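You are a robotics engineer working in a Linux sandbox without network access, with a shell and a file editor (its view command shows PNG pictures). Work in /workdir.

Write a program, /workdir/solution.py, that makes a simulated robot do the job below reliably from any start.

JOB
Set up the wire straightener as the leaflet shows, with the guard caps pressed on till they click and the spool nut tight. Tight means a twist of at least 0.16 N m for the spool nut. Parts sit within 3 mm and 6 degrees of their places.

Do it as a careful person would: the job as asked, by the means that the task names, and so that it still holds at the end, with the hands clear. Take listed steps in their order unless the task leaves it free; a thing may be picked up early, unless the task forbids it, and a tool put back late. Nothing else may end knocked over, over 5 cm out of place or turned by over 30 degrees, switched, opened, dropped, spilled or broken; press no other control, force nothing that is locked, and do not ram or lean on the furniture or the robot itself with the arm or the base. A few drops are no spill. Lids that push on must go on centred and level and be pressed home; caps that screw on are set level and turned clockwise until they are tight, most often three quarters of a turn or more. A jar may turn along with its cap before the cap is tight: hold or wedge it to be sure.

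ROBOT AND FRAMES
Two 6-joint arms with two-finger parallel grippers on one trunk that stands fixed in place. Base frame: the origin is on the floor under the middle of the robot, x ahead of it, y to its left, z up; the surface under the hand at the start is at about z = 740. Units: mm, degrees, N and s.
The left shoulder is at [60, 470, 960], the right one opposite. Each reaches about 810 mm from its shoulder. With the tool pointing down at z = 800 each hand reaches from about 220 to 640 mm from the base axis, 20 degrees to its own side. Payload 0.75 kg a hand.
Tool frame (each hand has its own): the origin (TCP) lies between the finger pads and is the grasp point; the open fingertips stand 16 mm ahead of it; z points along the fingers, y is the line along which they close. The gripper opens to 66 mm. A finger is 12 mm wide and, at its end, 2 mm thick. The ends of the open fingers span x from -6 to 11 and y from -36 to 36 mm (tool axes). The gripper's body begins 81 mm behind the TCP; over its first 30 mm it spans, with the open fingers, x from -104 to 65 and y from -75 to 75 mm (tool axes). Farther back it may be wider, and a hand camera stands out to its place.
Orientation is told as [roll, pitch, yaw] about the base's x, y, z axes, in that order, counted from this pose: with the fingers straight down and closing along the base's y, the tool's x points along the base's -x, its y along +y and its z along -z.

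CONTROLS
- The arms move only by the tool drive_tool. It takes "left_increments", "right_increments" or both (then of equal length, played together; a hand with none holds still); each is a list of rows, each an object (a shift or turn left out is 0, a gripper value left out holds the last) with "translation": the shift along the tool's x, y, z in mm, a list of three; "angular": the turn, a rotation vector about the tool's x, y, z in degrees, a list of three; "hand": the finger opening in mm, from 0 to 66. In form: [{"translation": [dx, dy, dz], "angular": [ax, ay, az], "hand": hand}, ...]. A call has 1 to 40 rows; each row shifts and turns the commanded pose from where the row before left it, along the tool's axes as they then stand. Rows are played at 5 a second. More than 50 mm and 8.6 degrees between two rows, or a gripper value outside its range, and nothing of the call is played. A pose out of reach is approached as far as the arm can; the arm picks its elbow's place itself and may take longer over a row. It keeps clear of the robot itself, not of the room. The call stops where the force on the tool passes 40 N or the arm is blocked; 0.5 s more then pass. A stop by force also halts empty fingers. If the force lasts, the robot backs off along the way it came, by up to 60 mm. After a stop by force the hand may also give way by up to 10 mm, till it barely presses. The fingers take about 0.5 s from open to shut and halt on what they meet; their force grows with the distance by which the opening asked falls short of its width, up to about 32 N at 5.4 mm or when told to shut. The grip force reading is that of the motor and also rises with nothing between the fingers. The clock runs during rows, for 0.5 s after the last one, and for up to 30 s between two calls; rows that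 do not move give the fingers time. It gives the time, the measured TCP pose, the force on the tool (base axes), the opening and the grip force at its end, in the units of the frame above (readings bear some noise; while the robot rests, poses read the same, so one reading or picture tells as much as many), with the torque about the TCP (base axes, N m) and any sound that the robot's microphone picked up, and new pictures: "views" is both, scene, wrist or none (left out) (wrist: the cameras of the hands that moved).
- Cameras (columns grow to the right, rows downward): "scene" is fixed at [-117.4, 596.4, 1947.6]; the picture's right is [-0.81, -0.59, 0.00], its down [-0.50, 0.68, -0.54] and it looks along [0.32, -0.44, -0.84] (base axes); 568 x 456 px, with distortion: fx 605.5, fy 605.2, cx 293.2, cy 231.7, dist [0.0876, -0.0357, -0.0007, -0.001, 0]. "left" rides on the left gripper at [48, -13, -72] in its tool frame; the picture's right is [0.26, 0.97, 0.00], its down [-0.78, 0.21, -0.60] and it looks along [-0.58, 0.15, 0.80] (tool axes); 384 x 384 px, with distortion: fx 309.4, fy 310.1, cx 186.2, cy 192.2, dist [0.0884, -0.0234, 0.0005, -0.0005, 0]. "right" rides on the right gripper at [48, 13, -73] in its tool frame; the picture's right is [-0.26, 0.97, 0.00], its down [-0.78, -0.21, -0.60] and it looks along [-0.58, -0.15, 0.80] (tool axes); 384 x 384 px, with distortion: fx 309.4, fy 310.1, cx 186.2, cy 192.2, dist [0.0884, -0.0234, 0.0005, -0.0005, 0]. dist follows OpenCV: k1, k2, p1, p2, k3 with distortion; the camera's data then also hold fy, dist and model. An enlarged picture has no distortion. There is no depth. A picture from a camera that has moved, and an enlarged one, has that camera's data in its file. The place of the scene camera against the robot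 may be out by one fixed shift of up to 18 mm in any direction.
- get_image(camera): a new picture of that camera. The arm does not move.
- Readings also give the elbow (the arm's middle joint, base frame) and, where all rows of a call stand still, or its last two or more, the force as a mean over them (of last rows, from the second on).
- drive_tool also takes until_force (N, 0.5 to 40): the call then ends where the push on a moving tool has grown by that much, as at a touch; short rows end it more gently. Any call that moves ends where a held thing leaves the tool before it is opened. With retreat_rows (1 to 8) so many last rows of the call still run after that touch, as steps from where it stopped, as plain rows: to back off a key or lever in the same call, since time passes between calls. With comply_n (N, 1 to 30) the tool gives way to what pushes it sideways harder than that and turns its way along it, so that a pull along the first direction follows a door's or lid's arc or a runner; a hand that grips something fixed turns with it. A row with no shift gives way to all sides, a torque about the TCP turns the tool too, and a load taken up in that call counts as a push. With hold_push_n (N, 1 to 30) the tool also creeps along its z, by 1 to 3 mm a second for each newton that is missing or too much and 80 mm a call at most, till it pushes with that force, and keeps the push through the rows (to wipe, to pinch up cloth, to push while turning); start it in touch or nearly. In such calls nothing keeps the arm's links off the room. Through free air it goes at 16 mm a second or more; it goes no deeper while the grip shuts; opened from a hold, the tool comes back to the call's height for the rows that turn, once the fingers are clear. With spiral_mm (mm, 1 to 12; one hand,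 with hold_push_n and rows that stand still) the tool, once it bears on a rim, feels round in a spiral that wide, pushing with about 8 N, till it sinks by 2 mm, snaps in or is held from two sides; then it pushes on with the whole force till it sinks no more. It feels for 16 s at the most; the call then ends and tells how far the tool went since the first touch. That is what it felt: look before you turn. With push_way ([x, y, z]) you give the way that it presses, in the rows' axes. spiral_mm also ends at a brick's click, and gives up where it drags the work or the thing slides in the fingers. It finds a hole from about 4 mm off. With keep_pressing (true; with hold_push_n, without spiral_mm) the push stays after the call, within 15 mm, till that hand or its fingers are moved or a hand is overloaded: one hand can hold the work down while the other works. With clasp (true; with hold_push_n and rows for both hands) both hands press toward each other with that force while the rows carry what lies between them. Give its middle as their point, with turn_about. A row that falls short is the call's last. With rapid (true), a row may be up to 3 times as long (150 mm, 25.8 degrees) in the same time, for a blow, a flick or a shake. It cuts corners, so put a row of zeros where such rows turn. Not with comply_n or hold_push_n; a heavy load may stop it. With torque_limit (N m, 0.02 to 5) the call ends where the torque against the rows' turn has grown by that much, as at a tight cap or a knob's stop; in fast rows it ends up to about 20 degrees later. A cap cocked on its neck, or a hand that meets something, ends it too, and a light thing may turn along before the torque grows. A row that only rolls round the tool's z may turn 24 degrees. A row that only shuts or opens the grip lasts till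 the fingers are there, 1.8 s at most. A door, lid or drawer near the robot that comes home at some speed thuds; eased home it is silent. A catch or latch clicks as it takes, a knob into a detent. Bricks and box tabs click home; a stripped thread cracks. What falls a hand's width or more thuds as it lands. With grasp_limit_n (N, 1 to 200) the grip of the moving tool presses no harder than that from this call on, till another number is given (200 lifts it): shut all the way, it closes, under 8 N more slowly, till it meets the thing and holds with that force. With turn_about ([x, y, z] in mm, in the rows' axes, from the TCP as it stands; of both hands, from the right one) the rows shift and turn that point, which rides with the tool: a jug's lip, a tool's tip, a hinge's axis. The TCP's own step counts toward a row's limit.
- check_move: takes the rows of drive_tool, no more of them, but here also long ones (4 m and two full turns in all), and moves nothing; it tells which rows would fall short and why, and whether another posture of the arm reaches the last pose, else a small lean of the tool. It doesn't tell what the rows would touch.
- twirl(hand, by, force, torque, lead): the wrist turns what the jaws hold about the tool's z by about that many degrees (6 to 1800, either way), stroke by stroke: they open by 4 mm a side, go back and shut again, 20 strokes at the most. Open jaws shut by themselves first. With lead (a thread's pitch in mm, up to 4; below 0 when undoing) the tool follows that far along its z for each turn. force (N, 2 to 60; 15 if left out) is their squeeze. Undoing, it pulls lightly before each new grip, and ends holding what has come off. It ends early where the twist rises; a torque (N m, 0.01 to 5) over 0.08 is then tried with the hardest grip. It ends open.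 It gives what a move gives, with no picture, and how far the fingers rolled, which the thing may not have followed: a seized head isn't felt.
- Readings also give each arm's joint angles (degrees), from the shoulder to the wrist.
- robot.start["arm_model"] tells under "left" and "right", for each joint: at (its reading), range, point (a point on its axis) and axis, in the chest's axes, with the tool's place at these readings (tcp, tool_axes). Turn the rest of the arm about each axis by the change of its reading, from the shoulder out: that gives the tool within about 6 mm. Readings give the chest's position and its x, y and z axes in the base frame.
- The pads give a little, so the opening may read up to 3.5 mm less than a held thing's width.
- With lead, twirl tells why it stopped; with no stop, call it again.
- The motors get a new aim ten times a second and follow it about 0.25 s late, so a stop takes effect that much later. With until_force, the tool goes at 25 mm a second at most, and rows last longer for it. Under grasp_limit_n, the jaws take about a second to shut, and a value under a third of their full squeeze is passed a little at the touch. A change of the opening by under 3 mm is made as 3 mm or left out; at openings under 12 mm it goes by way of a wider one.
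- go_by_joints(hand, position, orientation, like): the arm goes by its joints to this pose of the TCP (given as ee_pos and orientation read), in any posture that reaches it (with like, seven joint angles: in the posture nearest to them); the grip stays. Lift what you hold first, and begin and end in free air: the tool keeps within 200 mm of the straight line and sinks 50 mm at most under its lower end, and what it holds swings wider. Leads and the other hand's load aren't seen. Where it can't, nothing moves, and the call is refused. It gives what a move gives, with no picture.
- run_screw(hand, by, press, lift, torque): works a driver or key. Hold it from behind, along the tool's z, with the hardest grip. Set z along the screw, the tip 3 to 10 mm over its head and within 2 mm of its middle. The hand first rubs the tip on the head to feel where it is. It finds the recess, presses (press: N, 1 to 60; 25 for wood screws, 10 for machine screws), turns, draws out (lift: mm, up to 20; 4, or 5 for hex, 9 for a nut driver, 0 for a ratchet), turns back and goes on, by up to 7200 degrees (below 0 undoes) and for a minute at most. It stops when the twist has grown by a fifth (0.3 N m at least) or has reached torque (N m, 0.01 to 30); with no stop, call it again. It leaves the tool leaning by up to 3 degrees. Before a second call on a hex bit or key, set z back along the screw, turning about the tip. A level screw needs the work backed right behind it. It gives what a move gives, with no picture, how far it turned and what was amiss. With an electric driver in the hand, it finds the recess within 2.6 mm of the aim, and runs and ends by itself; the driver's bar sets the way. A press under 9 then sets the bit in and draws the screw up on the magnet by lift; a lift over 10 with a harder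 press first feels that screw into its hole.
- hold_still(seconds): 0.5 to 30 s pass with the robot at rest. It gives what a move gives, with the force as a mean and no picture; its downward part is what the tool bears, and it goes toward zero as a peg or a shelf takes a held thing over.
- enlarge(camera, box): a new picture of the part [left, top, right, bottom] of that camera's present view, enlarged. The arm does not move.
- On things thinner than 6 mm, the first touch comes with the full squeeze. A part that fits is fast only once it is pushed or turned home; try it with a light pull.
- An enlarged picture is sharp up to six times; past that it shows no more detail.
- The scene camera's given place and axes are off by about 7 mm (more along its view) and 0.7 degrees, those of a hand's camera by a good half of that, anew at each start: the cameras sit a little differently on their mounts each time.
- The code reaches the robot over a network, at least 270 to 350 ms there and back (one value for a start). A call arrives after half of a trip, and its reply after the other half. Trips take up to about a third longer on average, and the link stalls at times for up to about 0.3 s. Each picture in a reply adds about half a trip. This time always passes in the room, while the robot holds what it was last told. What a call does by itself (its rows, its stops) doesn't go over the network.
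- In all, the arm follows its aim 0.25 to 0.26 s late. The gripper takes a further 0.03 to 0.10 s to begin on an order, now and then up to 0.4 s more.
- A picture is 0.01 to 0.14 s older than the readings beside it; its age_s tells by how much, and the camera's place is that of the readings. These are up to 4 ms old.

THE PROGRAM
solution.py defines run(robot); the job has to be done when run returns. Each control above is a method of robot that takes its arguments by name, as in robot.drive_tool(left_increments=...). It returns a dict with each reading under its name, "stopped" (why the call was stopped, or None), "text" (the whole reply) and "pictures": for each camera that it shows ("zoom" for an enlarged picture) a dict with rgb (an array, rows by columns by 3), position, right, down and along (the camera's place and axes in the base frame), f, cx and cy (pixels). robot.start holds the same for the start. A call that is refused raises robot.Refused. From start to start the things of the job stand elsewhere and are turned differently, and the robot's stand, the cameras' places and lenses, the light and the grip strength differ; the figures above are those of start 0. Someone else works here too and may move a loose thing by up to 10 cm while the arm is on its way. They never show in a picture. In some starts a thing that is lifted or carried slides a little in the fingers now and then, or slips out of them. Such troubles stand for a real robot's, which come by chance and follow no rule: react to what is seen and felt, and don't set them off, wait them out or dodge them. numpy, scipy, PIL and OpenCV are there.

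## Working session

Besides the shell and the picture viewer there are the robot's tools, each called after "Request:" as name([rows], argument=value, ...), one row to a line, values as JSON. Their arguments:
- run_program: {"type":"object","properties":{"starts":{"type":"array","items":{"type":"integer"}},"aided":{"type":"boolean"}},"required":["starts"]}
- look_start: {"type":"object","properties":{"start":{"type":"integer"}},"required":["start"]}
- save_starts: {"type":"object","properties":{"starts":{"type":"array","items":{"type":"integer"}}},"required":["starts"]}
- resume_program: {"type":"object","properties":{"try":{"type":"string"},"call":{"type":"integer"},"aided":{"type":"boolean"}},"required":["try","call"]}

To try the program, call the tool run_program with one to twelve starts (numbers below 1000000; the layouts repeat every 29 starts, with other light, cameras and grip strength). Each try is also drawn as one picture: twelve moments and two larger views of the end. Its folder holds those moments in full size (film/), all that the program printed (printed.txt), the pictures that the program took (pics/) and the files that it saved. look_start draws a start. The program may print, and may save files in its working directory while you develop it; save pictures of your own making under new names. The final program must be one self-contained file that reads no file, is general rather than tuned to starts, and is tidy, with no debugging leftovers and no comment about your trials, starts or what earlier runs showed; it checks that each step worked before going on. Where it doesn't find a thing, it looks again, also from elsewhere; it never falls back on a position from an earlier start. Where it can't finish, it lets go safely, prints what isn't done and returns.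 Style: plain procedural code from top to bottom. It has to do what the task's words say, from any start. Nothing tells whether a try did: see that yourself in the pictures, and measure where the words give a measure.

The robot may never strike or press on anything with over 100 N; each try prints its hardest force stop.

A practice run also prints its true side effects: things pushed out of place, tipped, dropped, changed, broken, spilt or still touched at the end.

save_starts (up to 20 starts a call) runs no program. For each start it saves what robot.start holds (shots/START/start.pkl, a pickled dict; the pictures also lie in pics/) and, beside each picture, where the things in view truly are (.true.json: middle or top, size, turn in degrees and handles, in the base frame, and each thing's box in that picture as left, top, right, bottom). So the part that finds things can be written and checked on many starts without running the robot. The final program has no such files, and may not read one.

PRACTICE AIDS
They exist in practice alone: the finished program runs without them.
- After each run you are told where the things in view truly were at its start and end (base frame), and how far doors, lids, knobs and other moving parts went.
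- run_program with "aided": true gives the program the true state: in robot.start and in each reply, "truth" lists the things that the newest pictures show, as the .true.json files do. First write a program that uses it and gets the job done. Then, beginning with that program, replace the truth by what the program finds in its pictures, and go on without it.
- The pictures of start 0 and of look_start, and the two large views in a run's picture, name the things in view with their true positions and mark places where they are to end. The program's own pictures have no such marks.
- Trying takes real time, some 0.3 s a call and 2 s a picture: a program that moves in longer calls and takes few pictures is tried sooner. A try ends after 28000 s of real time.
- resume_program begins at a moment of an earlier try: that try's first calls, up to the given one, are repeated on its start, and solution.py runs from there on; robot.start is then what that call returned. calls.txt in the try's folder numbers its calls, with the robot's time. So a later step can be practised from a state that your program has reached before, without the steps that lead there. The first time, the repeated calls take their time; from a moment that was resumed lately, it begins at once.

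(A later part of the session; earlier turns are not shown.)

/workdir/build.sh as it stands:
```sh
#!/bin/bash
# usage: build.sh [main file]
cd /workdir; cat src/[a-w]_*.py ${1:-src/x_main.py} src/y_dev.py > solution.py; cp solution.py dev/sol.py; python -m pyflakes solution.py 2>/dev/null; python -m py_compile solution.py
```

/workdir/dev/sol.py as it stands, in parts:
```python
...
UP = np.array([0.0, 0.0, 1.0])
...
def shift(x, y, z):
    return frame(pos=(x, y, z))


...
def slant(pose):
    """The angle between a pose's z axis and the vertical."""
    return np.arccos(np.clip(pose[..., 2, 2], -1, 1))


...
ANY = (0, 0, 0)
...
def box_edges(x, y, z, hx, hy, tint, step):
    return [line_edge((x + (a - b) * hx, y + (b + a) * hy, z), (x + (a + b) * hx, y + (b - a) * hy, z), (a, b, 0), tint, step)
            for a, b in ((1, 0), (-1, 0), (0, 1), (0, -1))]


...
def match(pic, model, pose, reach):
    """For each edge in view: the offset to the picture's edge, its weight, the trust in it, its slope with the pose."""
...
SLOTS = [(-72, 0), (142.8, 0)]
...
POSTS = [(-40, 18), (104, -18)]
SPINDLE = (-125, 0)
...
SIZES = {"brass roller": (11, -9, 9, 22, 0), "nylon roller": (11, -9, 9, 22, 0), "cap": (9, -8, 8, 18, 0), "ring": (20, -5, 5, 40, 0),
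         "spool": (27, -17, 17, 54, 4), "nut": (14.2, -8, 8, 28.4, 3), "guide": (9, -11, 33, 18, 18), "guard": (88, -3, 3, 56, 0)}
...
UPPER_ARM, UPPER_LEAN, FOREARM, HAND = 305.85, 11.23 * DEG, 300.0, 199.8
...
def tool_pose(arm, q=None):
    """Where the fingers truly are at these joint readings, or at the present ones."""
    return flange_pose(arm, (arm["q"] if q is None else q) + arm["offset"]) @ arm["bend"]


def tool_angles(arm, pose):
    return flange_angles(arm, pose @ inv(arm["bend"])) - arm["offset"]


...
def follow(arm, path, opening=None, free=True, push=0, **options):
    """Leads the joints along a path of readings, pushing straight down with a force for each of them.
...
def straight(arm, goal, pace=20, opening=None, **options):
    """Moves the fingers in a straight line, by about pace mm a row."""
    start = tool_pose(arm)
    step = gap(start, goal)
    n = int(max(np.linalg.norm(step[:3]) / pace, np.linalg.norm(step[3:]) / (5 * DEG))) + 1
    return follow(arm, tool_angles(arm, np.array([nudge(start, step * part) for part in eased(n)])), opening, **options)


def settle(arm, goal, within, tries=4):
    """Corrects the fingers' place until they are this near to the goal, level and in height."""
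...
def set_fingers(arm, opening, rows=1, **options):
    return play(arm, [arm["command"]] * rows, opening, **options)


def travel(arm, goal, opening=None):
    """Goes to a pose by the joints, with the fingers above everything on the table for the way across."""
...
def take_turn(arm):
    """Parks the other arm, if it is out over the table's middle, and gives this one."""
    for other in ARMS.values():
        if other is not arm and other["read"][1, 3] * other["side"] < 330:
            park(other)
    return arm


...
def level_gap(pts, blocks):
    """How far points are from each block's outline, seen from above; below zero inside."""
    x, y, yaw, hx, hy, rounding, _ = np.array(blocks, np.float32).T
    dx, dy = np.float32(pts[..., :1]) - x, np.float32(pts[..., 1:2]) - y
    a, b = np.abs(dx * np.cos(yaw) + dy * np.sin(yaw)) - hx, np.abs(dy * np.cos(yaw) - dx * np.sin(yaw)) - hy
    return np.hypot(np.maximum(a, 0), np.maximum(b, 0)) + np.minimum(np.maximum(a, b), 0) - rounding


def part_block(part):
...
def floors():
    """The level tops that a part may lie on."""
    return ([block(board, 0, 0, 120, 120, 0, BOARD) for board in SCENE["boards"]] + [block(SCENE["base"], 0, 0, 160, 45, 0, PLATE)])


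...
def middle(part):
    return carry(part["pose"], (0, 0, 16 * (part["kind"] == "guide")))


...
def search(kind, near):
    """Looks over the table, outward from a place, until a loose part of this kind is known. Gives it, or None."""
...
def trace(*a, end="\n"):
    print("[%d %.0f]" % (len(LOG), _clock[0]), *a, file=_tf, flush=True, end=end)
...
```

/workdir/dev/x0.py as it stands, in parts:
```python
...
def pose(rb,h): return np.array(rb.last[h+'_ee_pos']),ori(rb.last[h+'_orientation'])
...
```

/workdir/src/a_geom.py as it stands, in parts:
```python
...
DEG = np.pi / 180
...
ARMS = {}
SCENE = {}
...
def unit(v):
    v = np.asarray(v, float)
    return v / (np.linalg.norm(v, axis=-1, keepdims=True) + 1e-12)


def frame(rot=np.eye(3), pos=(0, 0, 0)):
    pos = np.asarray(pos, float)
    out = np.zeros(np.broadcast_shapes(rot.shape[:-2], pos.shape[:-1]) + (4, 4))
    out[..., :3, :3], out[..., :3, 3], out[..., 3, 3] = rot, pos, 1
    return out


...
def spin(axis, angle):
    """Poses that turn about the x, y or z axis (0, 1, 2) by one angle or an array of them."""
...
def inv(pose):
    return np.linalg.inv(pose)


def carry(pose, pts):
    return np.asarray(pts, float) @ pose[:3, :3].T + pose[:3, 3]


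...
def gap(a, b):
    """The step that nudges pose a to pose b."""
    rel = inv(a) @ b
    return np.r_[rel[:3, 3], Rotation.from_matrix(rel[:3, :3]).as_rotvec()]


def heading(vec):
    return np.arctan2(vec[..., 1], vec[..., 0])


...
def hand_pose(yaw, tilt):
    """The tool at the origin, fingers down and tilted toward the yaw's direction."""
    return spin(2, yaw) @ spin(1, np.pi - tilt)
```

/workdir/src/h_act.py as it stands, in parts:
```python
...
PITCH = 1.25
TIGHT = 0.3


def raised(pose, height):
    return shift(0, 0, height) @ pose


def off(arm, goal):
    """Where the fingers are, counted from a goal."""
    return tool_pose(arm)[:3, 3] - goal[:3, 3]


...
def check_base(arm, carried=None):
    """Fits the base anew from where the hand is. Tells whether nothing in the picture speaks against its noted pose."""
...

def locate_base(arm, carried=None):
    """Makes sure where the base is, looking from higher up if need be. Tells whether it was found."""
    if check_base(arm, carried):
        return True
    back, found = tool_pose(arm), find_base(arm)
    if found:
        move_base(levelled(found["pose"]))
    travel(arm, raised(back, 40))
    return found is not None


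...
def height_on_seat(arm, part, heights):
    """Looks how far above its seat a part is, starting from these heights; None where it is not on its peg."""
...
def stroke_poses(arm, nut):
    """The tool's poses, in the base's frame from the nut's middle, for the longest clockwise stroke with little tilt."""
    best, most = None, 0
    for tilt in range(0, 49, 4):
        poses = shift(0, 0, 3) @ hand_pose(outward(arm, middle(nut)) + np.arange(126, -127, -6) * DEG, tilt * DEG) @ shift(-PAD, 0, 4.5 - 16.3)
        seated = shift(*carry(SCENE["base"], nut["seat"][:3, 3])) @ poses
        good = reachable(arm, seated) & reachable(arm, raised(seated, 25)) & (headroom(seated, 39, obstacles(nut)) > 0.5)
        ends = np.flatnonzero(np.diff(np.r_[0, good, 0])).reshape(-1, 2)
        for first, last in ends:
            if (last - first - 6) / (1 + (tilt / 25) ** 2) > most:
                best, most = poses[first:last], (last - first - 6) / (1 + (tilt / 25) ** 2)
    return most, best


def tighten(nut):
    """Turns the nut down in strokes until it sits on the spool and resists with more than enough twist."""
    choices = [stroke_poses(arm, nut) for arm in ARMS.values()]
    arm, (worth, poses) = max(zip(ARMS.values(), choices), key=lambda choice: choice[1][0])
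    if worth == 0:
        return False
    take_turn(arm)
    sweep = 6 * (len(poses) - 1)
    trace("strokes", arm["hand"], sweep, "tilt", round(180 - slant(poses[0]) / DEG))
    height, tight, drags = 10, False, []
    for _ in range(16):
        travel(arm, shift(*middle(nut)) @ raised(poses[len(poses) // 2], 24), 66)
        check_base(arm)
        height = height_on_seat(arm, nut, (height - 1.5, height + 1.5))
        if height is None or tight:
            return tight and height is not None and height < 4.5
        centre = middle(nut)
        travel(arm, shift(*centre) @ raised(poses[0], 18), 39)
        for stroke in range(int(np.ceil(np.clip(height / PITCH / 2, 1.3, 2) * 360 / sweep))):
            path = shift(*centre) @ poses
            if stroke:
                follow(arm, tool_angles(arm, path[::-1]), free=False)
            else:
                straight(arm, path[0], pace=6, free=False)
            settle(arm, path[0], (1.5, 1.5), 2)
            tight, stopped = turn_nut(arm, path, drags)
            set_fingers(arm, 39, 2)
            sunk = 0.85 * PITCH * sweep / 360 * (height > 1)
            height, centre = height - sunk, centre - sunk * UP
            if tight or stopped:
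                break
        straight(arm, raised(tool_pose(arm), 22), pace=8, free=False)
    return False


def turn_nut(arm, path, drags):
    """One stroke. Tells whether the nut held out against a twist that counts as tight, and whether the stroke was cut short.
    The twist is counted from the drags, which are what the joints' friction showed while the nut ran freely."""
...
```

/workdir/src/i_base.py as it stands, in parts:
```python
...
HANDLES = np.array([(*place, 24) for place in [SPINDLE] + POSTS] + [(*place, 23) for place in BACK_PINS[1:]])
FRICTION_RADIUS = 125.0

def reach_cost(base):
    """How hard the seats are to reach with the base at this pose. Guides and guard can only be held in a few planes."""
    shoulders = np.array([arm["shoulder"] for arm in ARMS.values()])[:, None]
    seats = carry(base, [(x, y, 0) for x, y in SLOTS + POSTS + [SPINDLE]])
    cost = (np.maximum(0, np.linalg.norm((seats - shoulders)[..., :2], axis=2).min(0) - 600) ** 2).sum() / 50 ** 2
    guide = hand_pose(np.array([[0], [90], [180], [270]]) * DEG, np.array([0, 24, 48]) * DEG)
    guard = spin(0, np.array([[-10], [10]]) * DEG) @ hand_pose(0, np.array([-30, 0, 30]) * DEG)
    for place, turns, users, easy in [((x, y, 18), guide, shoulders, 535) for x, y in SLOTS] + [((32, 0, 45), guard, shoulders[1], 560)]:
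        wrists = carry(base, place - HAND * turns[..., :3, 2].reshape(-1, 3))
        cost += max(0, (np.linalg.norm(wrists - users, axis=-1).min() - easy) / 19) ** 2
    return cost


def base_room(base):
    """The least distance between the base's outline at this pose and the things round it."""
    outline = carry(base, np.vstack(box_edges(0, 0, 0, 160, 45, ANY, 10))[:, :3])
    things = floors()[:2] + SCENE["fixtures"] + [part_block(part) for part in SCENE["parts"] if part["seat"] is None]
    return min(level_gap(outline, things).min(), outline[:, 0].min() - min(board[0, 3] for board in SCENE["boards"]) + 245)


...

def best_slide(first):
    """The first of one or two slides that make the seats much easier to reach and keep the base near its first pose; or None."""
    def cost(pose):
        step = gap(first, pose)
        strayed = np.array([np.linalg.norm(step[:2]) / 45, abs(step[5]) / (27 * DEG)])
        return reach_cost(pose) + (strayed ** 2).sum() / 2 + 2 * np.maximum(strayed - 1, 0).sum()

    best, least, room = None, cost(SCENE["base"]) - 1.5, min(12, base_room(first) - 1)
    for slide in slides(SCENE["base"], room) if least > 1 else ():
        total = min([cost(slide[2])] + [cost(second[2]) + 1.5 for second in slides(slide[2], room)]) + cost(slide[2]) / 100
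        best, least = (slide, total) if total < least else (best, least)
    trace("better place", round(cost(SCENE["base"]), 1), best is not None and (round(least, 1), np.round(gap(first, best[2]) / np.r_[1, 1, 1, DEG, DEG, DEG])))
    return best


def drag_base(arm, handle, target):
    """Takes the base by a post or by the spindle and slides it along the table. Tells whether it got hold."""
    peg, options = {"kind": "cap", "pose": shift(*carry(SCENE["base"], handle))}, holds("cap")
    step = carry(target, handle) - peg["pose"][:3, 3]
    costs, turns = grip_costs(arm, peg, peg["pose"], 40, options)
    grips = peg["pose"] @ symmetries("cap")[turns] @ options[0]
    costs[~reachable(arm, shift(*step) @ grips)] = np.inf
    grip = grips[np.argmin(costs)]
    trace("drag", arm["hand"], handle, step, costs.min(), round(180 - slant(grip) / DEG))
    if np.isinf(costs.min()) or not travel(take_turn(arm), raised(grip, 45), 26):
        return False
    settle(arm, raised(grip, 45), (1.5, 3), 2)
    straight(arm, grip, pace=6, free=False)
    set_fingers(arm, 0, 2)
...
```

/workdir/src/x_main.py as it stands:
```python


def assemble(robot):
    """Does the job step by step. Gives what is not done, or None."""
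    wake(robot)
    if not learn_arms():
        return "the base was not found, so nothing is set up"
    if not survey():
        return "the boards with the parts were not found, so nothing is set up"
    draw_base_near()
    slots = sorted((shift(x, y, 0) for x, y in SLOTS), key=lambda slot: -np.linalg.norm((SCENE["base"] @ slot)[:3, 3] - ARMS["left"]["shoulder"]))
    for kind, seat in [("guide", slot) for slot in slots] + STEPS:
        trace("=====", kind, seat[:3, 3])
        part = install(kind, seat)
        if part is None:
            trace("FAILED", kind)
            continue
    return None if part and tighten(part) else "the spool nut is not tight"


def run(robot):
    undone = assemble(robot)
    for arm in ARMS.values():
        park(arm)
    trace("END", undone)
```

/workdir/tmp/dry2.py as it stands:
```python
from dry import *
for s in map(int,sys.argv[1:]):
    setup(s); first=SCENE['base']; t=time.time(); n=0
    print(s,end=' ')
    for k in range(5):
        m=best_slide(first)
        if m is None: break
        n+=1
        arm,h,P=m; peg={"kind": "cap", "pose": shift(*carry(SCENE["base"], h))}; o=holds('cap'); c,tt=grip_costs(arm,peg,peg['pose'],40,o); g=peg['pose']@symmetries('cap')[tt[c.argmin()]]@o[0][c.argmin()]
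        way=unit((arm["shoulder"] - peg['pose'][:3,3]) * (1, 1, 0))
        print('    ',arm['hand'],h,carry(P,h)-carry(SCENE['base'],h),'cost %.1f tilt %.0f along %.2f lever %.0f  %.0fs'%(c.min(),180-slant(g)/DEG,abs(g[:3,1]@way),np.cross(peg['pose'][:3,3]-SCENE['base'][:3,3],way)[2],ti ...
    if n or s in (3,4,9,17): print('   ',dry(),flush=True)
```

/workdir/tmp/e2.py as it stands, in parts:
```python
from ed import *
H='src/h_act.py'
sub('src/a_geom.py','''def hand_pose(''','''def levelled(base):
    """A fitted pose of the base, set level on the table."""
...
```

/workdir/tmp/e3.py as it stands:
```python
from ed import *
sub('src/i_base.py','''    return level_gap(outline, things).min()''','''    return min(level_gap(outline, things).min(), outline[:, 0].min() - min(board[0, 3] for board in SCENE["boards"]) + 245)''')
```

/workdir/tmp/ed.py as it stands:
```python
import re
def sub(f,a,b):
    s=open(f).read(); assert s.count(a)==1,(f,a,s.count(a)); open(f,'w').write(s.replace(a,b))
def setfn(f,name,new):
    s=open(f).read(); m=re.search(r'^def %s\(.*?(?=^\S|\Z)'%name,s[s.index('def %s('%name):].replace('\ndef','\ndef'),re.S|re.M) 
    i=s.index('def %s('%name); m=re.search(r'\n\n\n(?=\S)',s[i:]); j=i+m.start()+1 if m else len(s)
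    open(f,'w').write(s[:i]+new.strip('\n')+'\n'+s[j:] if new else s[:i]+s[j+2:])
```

```bash
cd /workdir; cat > tmp/e1.py <<'E'
from ed import *
f='src/i_base.py'
setfn(f,'reach_cost','''
def reach_cost(bases):
    """How hard the seats are to reach with the base at each of these poses. Guides and guard can only be held in a few planes."""
    def nearest(pts, arms):
        return np.min([np.linalg.norm(carry(bases, pts) - arm["shoulder"], axis=2).min(1) for arm in arms], 0)

    guide = hand_pose(np.array([[0], [90], [180], [270]]) * DEG, np.array([0, 24, 48]) * DEG)[..., :3, 2].reshape(-1, 3)
    guard = (spin(0, np.array([[-10], [10]]) * DEG) @ hand_pose(0, np.array([-30, 0, 30]) * DEG))[..., :3, 2].reshape(-1, 3)
    beyond = [(nearest([(x, y, HAND)], ARMS.values()) - 600) / 50 for x, y in SLOTS + POSTS + [SPINDLE]]
    beyond += [(nearest((x, y, 18) - HAND * guide, ARMS.values()) - 535) / 19 for x, y in SLOTS]
    beyond += [(nearest((32, 0, 45) - HAND * guard, [ARMS["right"]]) - 560) / 19]
    return (np.maximum(beyond, 0) ** 2).sum(0)
''')
setfn(f,'base_room','''
def base_room(bases):
    """The least distance between the base's outline at each of these poses and the things round it."""
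    outline = carry(bases, np.vstack(box_edges(0, 0, 0, 160, 45, ANY, 18))[:, :3])
    things = floors()[:2] + SCENE["fixtures"] + [part_block(part) for part in SCENE["parts"] if part["seat"] is None]
    room = outline[..., 0].min(1) - min(board[0, 3] for board in SCENE["boards"]) + 255
    return np.min([room] + [level_gap(outline, [one]).min((1, 2)) for one in things if level_gap(SCENE["base"][:3, 3], [one]) < 300], 0)
''')
setfn(f,'slides','''
def slides(bases, room):
    """Where bases get to when a hand draws or pushes a peg: the arm, the peg, the poses, and which of them have room."""
    for arm in ARMS.values():
        for handle in HANDLES:
            for step, count in ((20, 4), (-20, 2)):
                poses, fine = bases, True
                for _ in range(count):
                    peg = carry(poses, [handle])[:, 0]
                    way = (arm["shoulder"] - peg) * (1, 1, 0)
                    lever = np.cross(peg - poses[:, :3, 3], unit(way))[:, 2] / FRICTION_RADIUS
                    move = step / (1 + lever ** 2)
                    poses = frame(pos=unit(way) * move[:, None]) @ poses @ spin(2, move * lever / FRICTION_RADIUS)
                    fine = fine & (np.linalg.norm(way, axis=1) - min(step, 0) < 715) & (base_room(poses) > room)
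                    yield arm, handle, poses, fine
''')
setfn(f,'best_slide','''
def best_slide(first):
    """The first of a few slides that make the seats much easier to reach and keep the base near its first pose; or None."""
    def cost(bases):
        moved = inv(first) @ bases
        strayed = np.array([np.linalg.norm(moved[:, :2, 3], axis=1) / 45, np.abs(heading(moved[:, :, 0])) / (27 * DEG)])
        return reach_cost(bases) + (strayed ** 2 / 2 + 2 * np.maximum(strayed - 1, 0)).sum(0)

    bases, room = SCENE["base"][None], min(12, base_room(first[None])[0] - 1)
    best, least, routes = None, cost(bases)[0], [(None, 1.0)]
    trace("cost", least, end=" ")
    for _ in range(5 * (least > 3)):
        ends = {}
        for arm, handle, poses, fine in slides(bases, room):
            for k, total in zip(np.flatnonzero(fine), cost(poses[fine])):
                slide, effort = routes[k][0] or (arm, handle, poses[k]), routes[k][1] + 1.5
                cell = (*np.round(poses[k, :2, 3] / 20), round(heading(poses[k, :, 0]) / (7 * DEG)))
                if cell not in ends or total < ends[cell][0]:
                    ends[cell] = total, poses[k], (slide, effort)
                if total + effort < least:
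                    best, least, bp = slide, total + effort, poses[k]
        if not ends or least < effort + 2:
            break
        _, bases, routes = zip(*ends.values())
        bases = np.array(bases)
    trace("better place", best is not None and (round(least, 1), np.round(gap(first, best[2]) / np.r_[1, 1, 1, DEG, DEG, DEG]), np.round(gap(first, bp) / np.r_[1, 1, 1, DEG, DEG, DEG])))
    return best
''')
sub('src/a_geom.py','''    return np.asarray(pts, float) @ pose[:3, :3].T + pose[:3, 3]''','''    """Points given in the frame of a pose, or of each of an array of poses, in the outer frame."""
    return np.asarray(pts, float) @ np.swapaxes(pose[..., :3, :3], -1, -2) + (pose[:3, 3] if pose.ndim == 2 else pose[:, None, :3, 3])''')
E
./py tmp/e1.py; ./build.sh;  for a in "3 4 5 9" "17 25 27 19"; do OMP_NUM_THREADS=1 ./py tmp/dry2.py $a > tmp/o_${a%% *}.txt & done; wait; cat tmp/o_3.txt tmp/o_17.txt
```

```text
3 [0 0] cost 60.72513300887244 [0 0] better place (np.float64(8.0), array([ -9., -46.,   0.,   0.,   0., -18.]), array([-14., -70.,   0.,   0.,   0., -27.]))
     right [104. -18.  24.] [-68.17 -41.8    0.  ] cost 3.5 tilt 48 along 0.03 lever -106  3s
[0 0] cost 9.96016599498067 [0 0] better place (np.float64(6.5), array([-14., -70.,   0.,   0.,   0., -27.]), array([-14., -70.,   0.,   0.,   0., -27.]))
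     right [104. -18.  24.] [-36.01 -17.93   0.  ] cost 2.1 tilt 24 along 0.02 lever -101  5s
[0 0] cost 4.049590822508461 [0 0] better place False
    gui: l19(18>18) r11(36>36) | gui: l8(18>18) | bra: r9(29>29) | bra: r9(24>24) | bra: r9(18>18) | nyl: r9(24>24) | nyl: r9(18>18) | gua: r12(21>21) | cap: l10(24>24) | cap: l15(11>11) r7(11>11) | rin: l7(12>6) | spo: l9(32>36) | nut: l7(6>6)
4 [0 0] cost 25.7471802966322 [0 0] better place (np.float64(6.8), array([-38.,  -7.,   0.,   0.,   0.,   3.]), array([-37., -51.,   0.,   0.,   0.,  -9.]))
     left [-125.    0.   24.] [-34.06  21.84   0.  ] cost 1.8 tilt 12 along 0.10 lever 24  1s
[0 0] cost 22.476209715911295 [0 0] better place (np.float64(5.3), array([-37., -51.,   0.,   0.,   0.,  -9.]), array([-37., -51.,   0.,   0.,   0.,  -9.]))
     right [76.  10.5 23. ] [-46.33 -38.2    0.  ] cost 4.9 tilt 42 along 0.45 lever -76  2s
[0 0] cost 2.824852494674852 [0 0] better place False
    gui: l16(11>11) r9(30>30) | gui: l7(11>11) | bra: r9(24>24) | bra: r9(24>24) | bra: r9(18>18) | nyl: r9(18>18) | nyl: r10(18>18) | gua: r12(16>16) | cap: l10(24>24) | cap: l15(6>6) r8(11>11) | rin: l9(11>11) | spo: l6(18>18) | nut: FAIL
5 [0 0] cost 2.6208113295422177 [0 0] better place False
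9 [0 0] cost 11.659142332403281 [0 0] better place (np.float64(3.3), array([-30., -27.,   0.,   0.,   0., -13.]), array([-30., -27.,   0.,   0.,   0., -13.]))
     right [104. -18.  24.] [-39.51 -47.51   0.  ] cost 2.4 tilt 30 along 0.05 lever -83  1s
[0 0] cost 0.7824450238731242 [0 0] better place False
    gui: l17(18>18) r9(24>24) | gui: l8(18>18) | bra: r14(42>48) | bra: r7(6>6) | bra: r8(11>11) | nyl: r8(0>0) | nyl: r9(6>6) | gua: r7(6>6) | cap: l8(18>18) | cap: l15(0>0) r8(11>11) | rin: l9(11>11) | spo: l6(6>6) | nut: l7(11>11)
17 [0 0] cost 70.34125427273412 [0 0] better place (np.float64(13.6), array([-22.,  30.,   0.,   0.,   0.,   4.]), array([-42.,  45.,   0.,   0.,   0.,  26.]))
     left [32.  10.5 23. ] [-29.02  27.56   0.  ] cost 4.5 tilt 48 along 0.10 lever 32  4s
[0 0] cost 46.663656979593384 [0 0] better place (np.float64(12.1), array([-14.,  11.,   0.,   0.,   0.,  14.]), array([-42.,  45.,   0.,   0.,   0.,  26.]))
     left [-125.    0.   24.] [ 18.6  -35.99   0.  ] cost 2.1 tilt 18 along 0.08 lever -118  7s
[0 0] cost 39.34927982545435 [0 0] better place (np.float64(10.6), array([-42.,  45.,   0.,   0.,   0.,  26.]), array([-42.,  45.,   0.,   0.,   0.,  26.]))
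     left [76.  10.5 23. ] [-44.34  40.75   0.  ] cost 3.6 tilt 48 along 0.15 lever 73  12s
[0 0] cost 8.130407538461569 [0 0] better place False
    gui: l10(30>30) | gui: l10(24>24) | bra: r9(24>24) | bra: r17(36>54) | bra: r16(18>18) l8(24>24) | nyl: r12(36>36) | nyl: r15(42>42) | gua: r17(32>32) | cap: l29(47>42) l16(48>42) | cap: l29(48>42) l16(42>48) | rin: l11(21>42) | spo: l7(24>24) | nut: l9(11>36)
25 [0 0] cost 4.412232882825616 [0 0] better place (np.float64(3.1), array([ 25., -27.,   0.,   0.,   0.,  13.]), array([ 25., -27.,   0.,   0.,   0.,  13.]))
     left [-125.    0.   24.] [-38.59  49.79   0.  ] cost 2.9 tilt 42 along 0.02 lever 93  0s
[0 0] cost 0.6391776054421674 [0 0] better place False
    gui: l7(11>11) | gui: l7(6>6) | bra: r11(29>29) | bra: r9(18>18) | bra: r8(11>11) | nyl: r11(24>24) | nyl: r18(48>42) | gua: r8(24>24) | cap: l24(7>5) r15(48>42) | cap: l9(18>18) | rin: l8(8>18) | spo: l7(18>18) | nut: l7(18>18)
27 [0 0] cost 4.8427274752941045 [0 0] better place (np.float64(3.2), array([ 21., -28.,   0.,   0.,   0.,  14.]), array([ 21., -28.,   0.,   0.,   0.,  14.]))
     left [-125.    0.   24.] [-39.42  48.34   0.  ] cost 3.0 tilt 42 along 0.03 lever 101  1s
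[0 0] cost 0.6547908053356926 [0 0] better place False
    gui: l7(18>18) | gui: l7(6>6) | bra: r10(29>29) | bra: r8(18>18) | bra: r7(6>6) | nyl: r11(24>24) | nyl: r10(18>18) | gua: r7(18>18) | cap: l29(47>42) l17(48>42) | cap: l10(6>6) | rin: l11(18>18) | spo: l7(18>18) | nut: l7(18>18)
19 [0 0] cost 2.3797120016249136 [0 0] better place False
```

```bash
cd /workdir; cat > tmp/e1.py <<'E'
from ed import *
f='src/h_act.py'
sub(f,'TIGHT = 0.3\n','TIGHT = 0.18\n')
setfn(f,'tighten','''
def tighten(nut):
    """Turns the nut down in strokes until it sits on the spool and has twice held out against more than enough twist."""
    choices = [stroke_poses(arm, nut) for arm in ARMS.values()]
    arm, (worth, poses) = max(zip(ARMS.values(), choices), key=lambda choice: choice[1][0])
    if worth == 0:
        return False
    take_turn(arm)
    sweep = 6 * (len(poses) - 1)
    trace("strokes", arm["hand"], sweep, "tilt", round(180 - slant(poses[0]) / DEG))
    height, stops, misses = 10, 0, 0
    for _ in range(14):
        travel(arm, shift(*middle(nut)) @ raised(poses[len(poses) // 2], 24), 66)
        check_base(arm)
        seen = height_on_seat(arm, nut, (height - 1.5, height + 1.5))
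        height = height if seen is None else seen
        if stops > 1 and height < 4.5 or misses > 2:
            break
        centre = middle(nut) + (seen is None) * height * UP
        travel(arm, shift(*centre) @ raised(poses[0], 18), 39)
        for stroke in range(int(np.ceil(np.clip(height / PITCH / 2, 1.3, 2) * 360 / sweep))):
            path = shift(*centre) @ poses
            if stroke:
                follow(arm, tool_angles(arm, path[::-1]), free=False)
            else:
                straight(arm, path[0], pace=6, free=False)
            settle(arm, path[0], (1.5, 1.5), 2)
            end = turn_nut(arm, path)
            set_fingers(arm, 39, 2)
            stops, misses = (stops + 1) * (end == "tight"), (misses + 1) * (end == "lost")
            if end != "free":
                break
            sunk = 0.85 * PITCH * sweep / 360 * (height > 1)
            height, centre = height - sunk, centre - sunk * UP
        straight(arm, raised(tool_pose(arm), 22), pace=8, free=False)
    return stops > 1 and height < 4.5
''')
setfn(f,'turn_nut','''
def turn_nut(arm, path):
    """One stroke. Tells how it ended: the nut ran "free", was "tight", or the hold on it was "lost"."""
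    set_fingers(arm, 0, 2)
    if not -4 < arm["width"] - SIZES["nut"][3] < 1.5:
        trace("NUT MISSED", arm["width"])
        return "lost"
    reply = follow(arm, tool_angles(arm, path[1:41]), free=False, push=1, torque_limit=TIGHT)
    trace("stroke", arm["width"], np.round(off(arm, path[-1]), 1), reply.get("heard"))
    return "free" if not reply["stopped"] else "tight" if "torque" in reply["stopped"] else "lost"
''')
sub(f,'np.arange(126, -127, -6)','np.arange(120, -121, -6)')
sub(f,'path[1:41]','path[1:]')
sub(f,'''    if check_base(arm, carried):
        return True
''','''    if check_base(arm, carried) or carried["kind"] == "guard":
        return True
''')
sub(f,'def locate_base(arm, carried=None):','def locate_base(arm, carried):')
E
./py tmp/e1.py; ./build.sh; for s in 50 32 35 38; do echo == $s; sed -n '/===== guide/,/===== brass/p' runs/017_start$s/trace.txt | cut -c1-140 | awk '/plan right/{f=1} /=====/{f=0} f'; done
```

```text
== 50
[116 209] plan right 9.4 tilt 31 > 30 lift 0 seat
[120 215] take [-0.   0.1 -1.3] [121 216] width -1.2
[125 228] held 54 0.67 [ 0.2 -0.2  0.5] [ 0.3 -0.7  0.2]
[126 228] base 55 0.84 67 [1.  1.  1.4 0.6 0.  0.2]
[127 230] ready [-0.2 -0.5 -1.4]
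[128 232] feel 0 [ 0.   0.3 -0.2] [-9.4 -5.8  7.9]
[129 233] feel 0 [ 0.   0.4 -0.2] [-3.9 -3.4  8.5]
[130 236] feel 0.8 [ 3.5 -1.  -0. ] [-10.9  -8.3   7.5]
[131 239] feel 1.5 [ 0.2 -0.9 -0.2] [-11.3  -9.4   7.1]
[132 243] feel 2.2 [ 2.2 -0.8 -0.1] [-11.3  -9.6   9.1]
[133 246] feel 1.2 [ 1.5  0.1 -0.3] [-10.9  -8.9   8.5]
[134 249] feel 3 [ 1.5  0.  -0.3] [-12.9  -9.9   9.4]
[137 252] held 56 0.69 [-0.   0.1 -0.1] [-0.5 -0.3 -0. ]
[138 252] base 57 0.83 79 [ 0.1 -0.4 -0.5  0.  -0.  -0.1]
[139 254] ready [ 0.7 -0.3  0.1]
[140 256] feel 0 [ 0.6 -0.3  0.1] [-9.4 -7.4 11.4]
[141 257] feel 0 [ 0.6 -0.2  0.1] [ 2.8  0.7 11.7]
[142 260] feel 0.8 [0.4 0.1 0.2] [-5.5 -4.4  8.9]
[143 263] feel 1.5 [0.7 0.  0.2] [-12.   -8.8   9.8]
[144 267] feel 2.2 [0.7 0.2 0.2] [-13.1  -9.9  10.1]
[145 270] feel 1.2 [1.8 0.1 0.3] [-10.6  -8.5  10.5]
[146 273] feel 3 [ 2.2 -0.2  0.2] [-11.2  -8.6  11.7]
[147 275] put aside 2.0869793715571014
[149 283] held 58 0.88 [ 0.   0.2 -0.3] [-0.6 -0.7 -0.4]
[151 286] set down [-0.4 -0.2 -1.7]
[155 292] examine 59 guide 1.14 [-1.1 -0.6  0.7] 1 gap -1.0
[155 292] plan right 6.8 tilt 19 > 18 lift 0 seat
[157 295] take [ 0.1  0.1 -0.4] [158 297] width -1.2
[161 306] held 60 0.79 [ 0.1 -0.  -0. ] [ 0.4 -0.7  0.2]
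[162 306] base 61 0.81 65 [ 0.3  0.6  0.3 -0.1 -0.   0. ]
[165 310] ready [0.2 0.5 0.9]
[166 312] feel 0 [-0.6 -0.4 -4. ] [0.6 0.  3.8]
[167 313] down [-0.5 -0.4  0. ] [-7.2 -5.5  5.2]
[171 319] base 62 0.70 42 [-0.4 -0.5 -0.6 -0.1  0.   0.2]
[173 320] placed 63 0.77 [ 0.4 -0.4 -0.3 -1.3 -0.1  0.4]
== 32
[162 330] plan right 9.2 tilt 43 > 42 lift 0 seat
[164 334] take [-0.1 -0.9 -0. ] [165 335] width -0.9
[168 340] held 60 0.79 [-1.1  0.1  0.2] [-1.4  1.3 -0.1]
[169 340] base 61 0.74 76 [-0.1  0.   2.2  0.   0.3 -0. ]
[170 342] ready [-0.   0.1  0.7]
[171 344] feel 0 [-0.3 -0.4 -0.6] [3.1 1.9 7.3]
[172 345] feel 0 [-0.2 -0.4 -0.6] [-2.3 -1.3  8.6]
[173 348] feel 0.8 [-0.5 -0.4 -0.7] [-8.7 -4.9  9.4]
[174 351] feel 1.5 [ 0.2  0.2 -0.7] [-10.8  -7.4   9.1]
[175 355] feel 2.2 [ 1.6  0.6 -2.5] [-8.6 -6.6  6.8]
[176 358] feel 1.2 [ 0.3 -0.4 -5. ] [-5.1 -2.8  4.2]
[177 359] down [ 0.5 -0.1  2.3] [2.5 1.6 5.4]
[178 362] feel 3 [  1.1   0.3 -12.4] [-14.   -8.3  10.2]
[182 367] base 62 0.86 40 [-0.8  0.3 -1.5 -0.  -0.3 -0.2]
[184 368] placed 63 0.85 [-0.3 -0.4 -1.7 -0.5  0.1 -0.5]
== 35
[108 217] plan right 16.9 tilt 42 > 48 lift 0 seat
[114 226] take [-1.  -0.2 -0.2] [115 227] width -1.2
[118 237] held 52 0.62 [ 0.7 -1.4  1.8] [2.2 3.7 2.2]
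[119 237] base 53 0.87 128 [ 1.  -1.1 -1.   0.2 -0.5  0.1]
[121 240] ready [ 0.7 -0.1 -0.8]
[122 242] feel 0 [-0.6  0.5 -0.4] [-3.7 -3.1  5.1]
[123 243] feel 0 [-0.1  0.6 -0.4] [-2.2 -1.6  5. ]
[124 246] feel 0.8 [ 0.   0.3 -0.5] [-4.  -1.5  7.3]
[125 250] feel 1.5 [ 2.1 -2.8 -0.2] [-7.6 -5.3  8.1]
[126 253] feel 2.2 [ 1.8 -1.7 -0.5] [-9.  -6.9  8.6]
[127 256] feel 1.2 [ 0.7 -1.2 -0.7] [-8.3 -5.6 10.5]
[128 259] feel 3 [ 0.5  2.1 -1.2] [-10.6  -6.4   9.9]
[131 262] held 54 0.55 [-1.9  0.9 -3.6] [ 0.8 -7.3 -2.8]
[132 262] base 55 0.90 102 [-0.9 -0.1  0.3  0.   0.1  0.1]
[133 265] ready [ 0.6 -0.3  0.3]
[134 266] feel 0 [-1.4 -0.5 -2.3] [0.  1.2 4.3]
[135 268] feel 0 [-1.4 -0.5 -7. ] [-5.3 -1.6  7.1]
[136 268] down [-0.4  0.2  0.5] [-4.3 -2.7  7.5]
[140 273] base 56 0.91 176 [ 0.8  0.  -0.9 -0.1 -0.1 -0. ]
[142 274] placed 57 0.91 [ 0.4 -0.1 -0.1 -0.1  0.2 -0.1]
== 38
[171 328] plan right 9.2 tilt 31 > 30 lift 0 seat
[176 335] take [-2.4 -1.1 -2. ] [177 336] width -1.3
[180 341] held 61 0.71 [ 0.3 -0.3  0.1] [-0.2 -0.2 -0.8]
[181 341] base 62 0.93 92 [-0.5 -0.7  1.2  0.1  0.4 -0.2]
[183 345] ready [ 0.2  0.3 -0.2]
[184 347] feel 0 [ 1.2 -0.5 -0.5] [-9.8 -4.9  8. ]
[185 348] feel 0 [-0.1  1.  -2.6] [12.8  7.9 -2.7]
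[186 351] feel 0.8 [-0.2  0.9 -2.1] [-13.1  -5.6   4.2]
[187 355] feel 1.5 [-0.1  0.9 -2.1] [-15.7  -7.5   3.7]
[188 358] feel 2.2 [-0.3  1.2 -4.5] [-13.6  -6.3   3.1]
[189 359] down [1.2 1.4 5.6] [-3.3 -2.5  5.9]
[190 362] feel 1.2 [-0.1  1.2 -7.7] [-13.9  -5.8   2.7]
[191 363] down [0.4 0.8 1.4] [-15.9  -8.7   2.7]
[195 368] base 63 0.87 63 [ 0.   0.2 -0.4  0.   0.   0. ]
[197 370] placed 64 0.93 [-0.1  0.3 -0.2  1.7 -0.3 -0. ]
```

```bash
cd /workdir; cat tmp/t8.py; ./py tmp/t8.py 017_start50 54 55 56 57 60 61
```

```text
from ol import *
D=load(sys.argv[1])
mont([show(D['pics'][int(i)],1,label=' #'+i) for i in sys.argv[2:]],3,'tmp/a.png')
```

View /workdir/tmp/a.png

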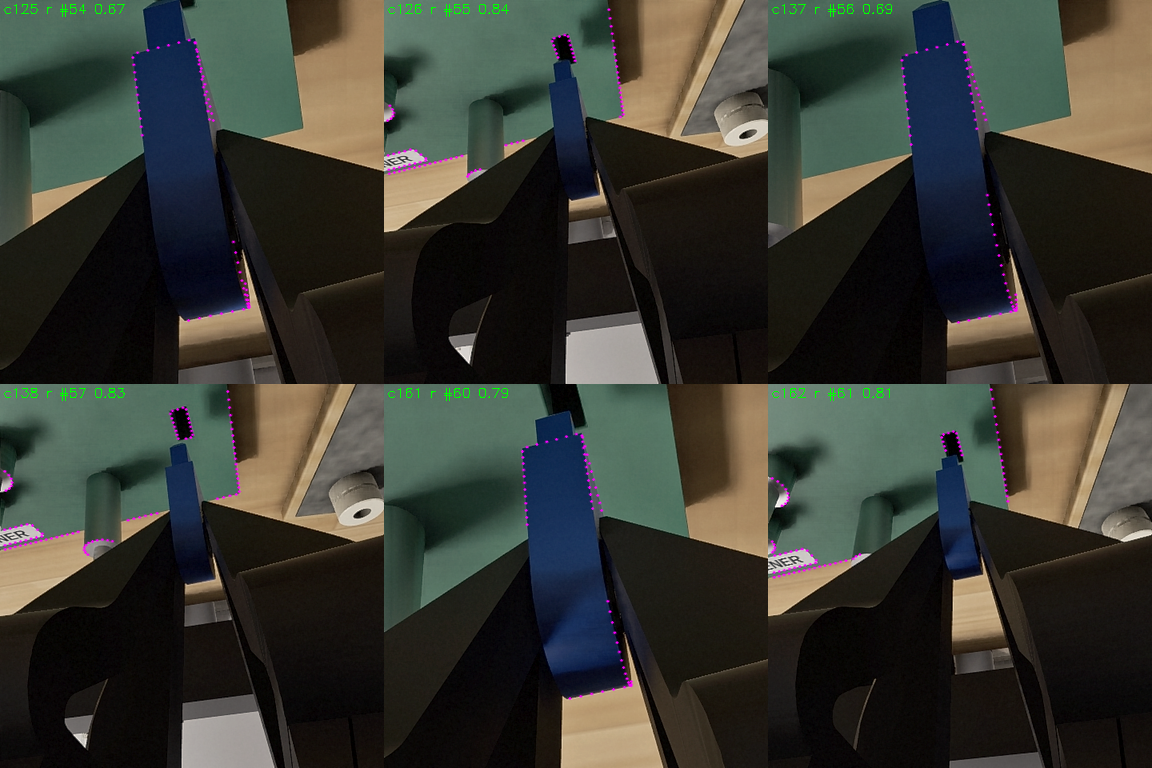

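```bash
cd /workdir; cat > dev/feel.py <<'E'
import sys,glob,re
for f in sorted(glob.glob('/workdir/runs/%s_*/trace.txt'%sys.argv[1])):
    kind='';cur=None;res=[]
    for l in open(f):
        m=re.match(r'\[(\d+) (\d+)\] (.*)',l)
        if not m: continue
        t=m[3]
        if t.startswith('====='): kind=t.split()[1]
        elif t.startswith('plan'): pl=t.split()[1][0]+t.split()[6]
        elif t.startswith('ready'): cur=[kind+'@'+m[1]+pl]; res.append(cur)
        elif t.startswith(('feel','tap')):
            v=re.search(r'\[(.*?)\]',t)[1].split(); cur.append(('' if t[0]=='f' else 't')+'%s,%s,%s'%tuple(v))
        elif t.startswith('down'): cur.append('D'+re.search(r'\[(.*?)\]',t)[1].split()[2])
    print(f.split('/')[3],len(res))
    for r in res:
        if len([x for x in r if x[0]!='D'])>int(sys.argv[2]): print('   ',' '.join(r))
E
python dev/feel.py 017 3
```

```text
017_start32 13
    guide@170r42 -0.3,-0.4,-0.6 -0.2,-0.4,-0.6 -0.5,-0.4,-0.7 0.2,0.2,-0.7 1.6,0.6,-2.5 0.3,-0.4,-5. D2.3 1.1,0.3,-12.4
    brass@267r30 -0.2,-1.5,-2. -0.3,-1.,-2.2 -0.,-0.2,-6.6 D1.8
017_start35 14
    guide@121r48 -0.6,0.5,-0.4 -0.1,0.6,-0.4 0.,0.3,-0.5 2.1,-2.8,-0.2 1.8,-1.7,-0.5 0.7,-1.2,-0.7 0.5,2.1,-1.2
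    guide@156l24 -0.8,-1.6,-0.1 -0.3,-1.2,0. 0.4,1.3,-1.1 1.1,0.3,-3.6 D1.8
    brass@214r18 1.,-1.2,-0.2 0.9,-1.2,-0.2 -0.9,-0.8,-4.8 D0.2
    cap@335l24 2.1,1.,-0.5 1.3,1.3,-0.6 -1.6,0.4,-3. -1.2,0.2,-8.1
    cap@354l36 -0.8,-0.,-0.7 0.5,0.3,-2. 0.6,0.1,-3.9 D1.9
    spool@397l18 1.,0.8,0.2 -0.8,1.,-1.6 -1.,-0.2,-5.9 D1.6
017_start37 16
    guide@124r24 0.2,-0.5,-2. 0.6,-0.3,-2.5 1.2,-0.2,-3.3 D2.
    brass@188r6 -0.3,-1.,-0.8 -0.1,-0.4,-1.6 -0.7,-0.1,-5.1 D2.7 -0.4,0.2,-18.1
    ring@399l18 0.9,-0.2,-1.3 -1.7,0.7,-3.7 D2.1 1.,-0.6,-45.6 D3.2 1.,-0.7,-45.4 D2. 1.3,-0.9,-47.5 D1.5
017_start38 14
    guide@183r30 1.2,-0.5,-0.5 -0.1,1.,-2.6 -0.2,0.9,-2.1 -0.1,0.9,-2.1 -0.3,1.2,-4.5 D5.6 -0.1,1.2,-7.7 D1.4
    brass@253r12 0.6,1.2,-0.2 0.4,0.8,-0. 0.2,-1.2,-2. 0.3,-1.1,-6.2 D1.5
    ring@434l12 0.1,-0.1,-3.2 D5.7 2.,-3.1,-50.8 D3.7 2.3,-1.3,-51.6 D3.9 2.6,0.4,-54.4 D1.1
    spool@461l6 0.3,0.2,-2.3 -0.2,0.2,-5.3 D3.3 0.6,-0.3,-46.1 D1.2
    nut@486l12 -0.1,0.7,-0.6 -0.3,0.9,-0.7 -2.2,2.,-4.8
017_start46 11
    guide@116l30 -0.9,-0.6,-2.5 -0.9,-0.6,-2.3 -1.,-0.6,-2.1 -0.7,-0.8,-5.1 D0.4
    brass@163r36 -0.3,-0.,-2. -0.1,-0.1,-3.3 D3.5 -0.2,-0.1,-15.6 D2. -0.2,-0.2,-18.
    brass@192r54 0.4,0.4,-2.3 0.3,0.2,-3.1 D3.5 -0.6,-0.6,-8.7
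    nylon@238r42 1.,-0.4,0.3 0.9,-0.2,0.3 -1.,-0.1,-2.7 -1.,-0.,-8.2 D1.2
017_start50 17
    guide@127r30 0.,0.3,-0.2 0.,0.4,-0.2 3.5,-1.,-0. 0.2,-0.9,-0.2 2.2,-0.8,-0.1 1.5,0.1,-0.3 1.5,0.,-0.3
    guide@139r30 0.6,-0.3,0.1 0.6,-0.2,0.1 0.4,0.1,0.2 0.7,0.,0.2 0.7,0.2,0.2 1.8,0.1,0.3 2.2,-0.2,0.2
    nylon@270r6 1.8,0.,0.1 0.2,-0.9,0.1 -0.2,-0.6,-2.1 -0.1,-0.4,-5.4 D-0.3
    cap@338l0 0.4,-1.6,-0. -0.4,-0.5,0.1 -0.5,1.3,-5.5 D-0.7
    cap@360l24 -1.,1.,-0.9 -0.3,-0.2,-1.8 0.3,-0.2,-4. D3. 0.6,-0.3,-9.
    cap@378l24 1.1,0.4,-1.4 0.8,-0.1,-2.2 1.,-0.4,-4.5 D2.8 0.9,-0.2,-6.4
    ring@405l0 0.9,-0.8,-1.2 0.2,1.3,-3. -1.1,-0.2,-5.9 D2.1 0.1,-0.,-59.4
    spool@428l0 0.2,0.3,0.2 -0.9,1.,-1.8 -1.3,-0.,-5.6 D1.5
017_start52 15
    brass@165r48 0.,-0.7,-0.9 -0.7,0.2,-2.6 -1.3,0.6,-7.2 D2.5 -1.,0.8,-17.
    brass@206r18 -1.5,0.3,-1.8 -1.2,0.3,-1.8 -0.8,-1.4,-3.6 D2.9 -0.7,-0.8,-18.2
    guard@274r10 0.6,0.2,-1.5 0.2,-1.2,-4.4 D2.4 -0.,-1.1,-15.2
    cap@315l18 -0.6,-0.6,-1.9 0.8,0.1,-3. D2.2 0.8,0.1,-6.1
    nut@416l30 -0.1,-0.2,-0.6 0.8,-0.2,-1.2 0.9,-0.,-1.2 1.2,-0.,-1.1 1.3,0.2,-1. 1.3,0.3,-0.9 1.,-0.3,-3.3 D3.1
017_start56 13
    guide@157l18 1.4,-0.2,0.1 0.,0.8,-1.5 -0.6,-0.3,-5.1 D2.3 -0.2,-0.1,-11.5
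    brass@242r24 1.4,-1.8,-0.3 0.5,-2.1,-0.1 -0.6,-0.1,-2.6 -0.3,-0.,-9.3 D0.7
    cap@405l42 -0.7,0.9,-0.2 -1.9,-0.3,-1.3 -1.5,-0.7,-4.8 D0.7
    spool@472l18 -0.4,1.3,-3.2 D2.7 -0.5,0.3,-47.5 D2.6 -0.3,0.4,-48.4
```

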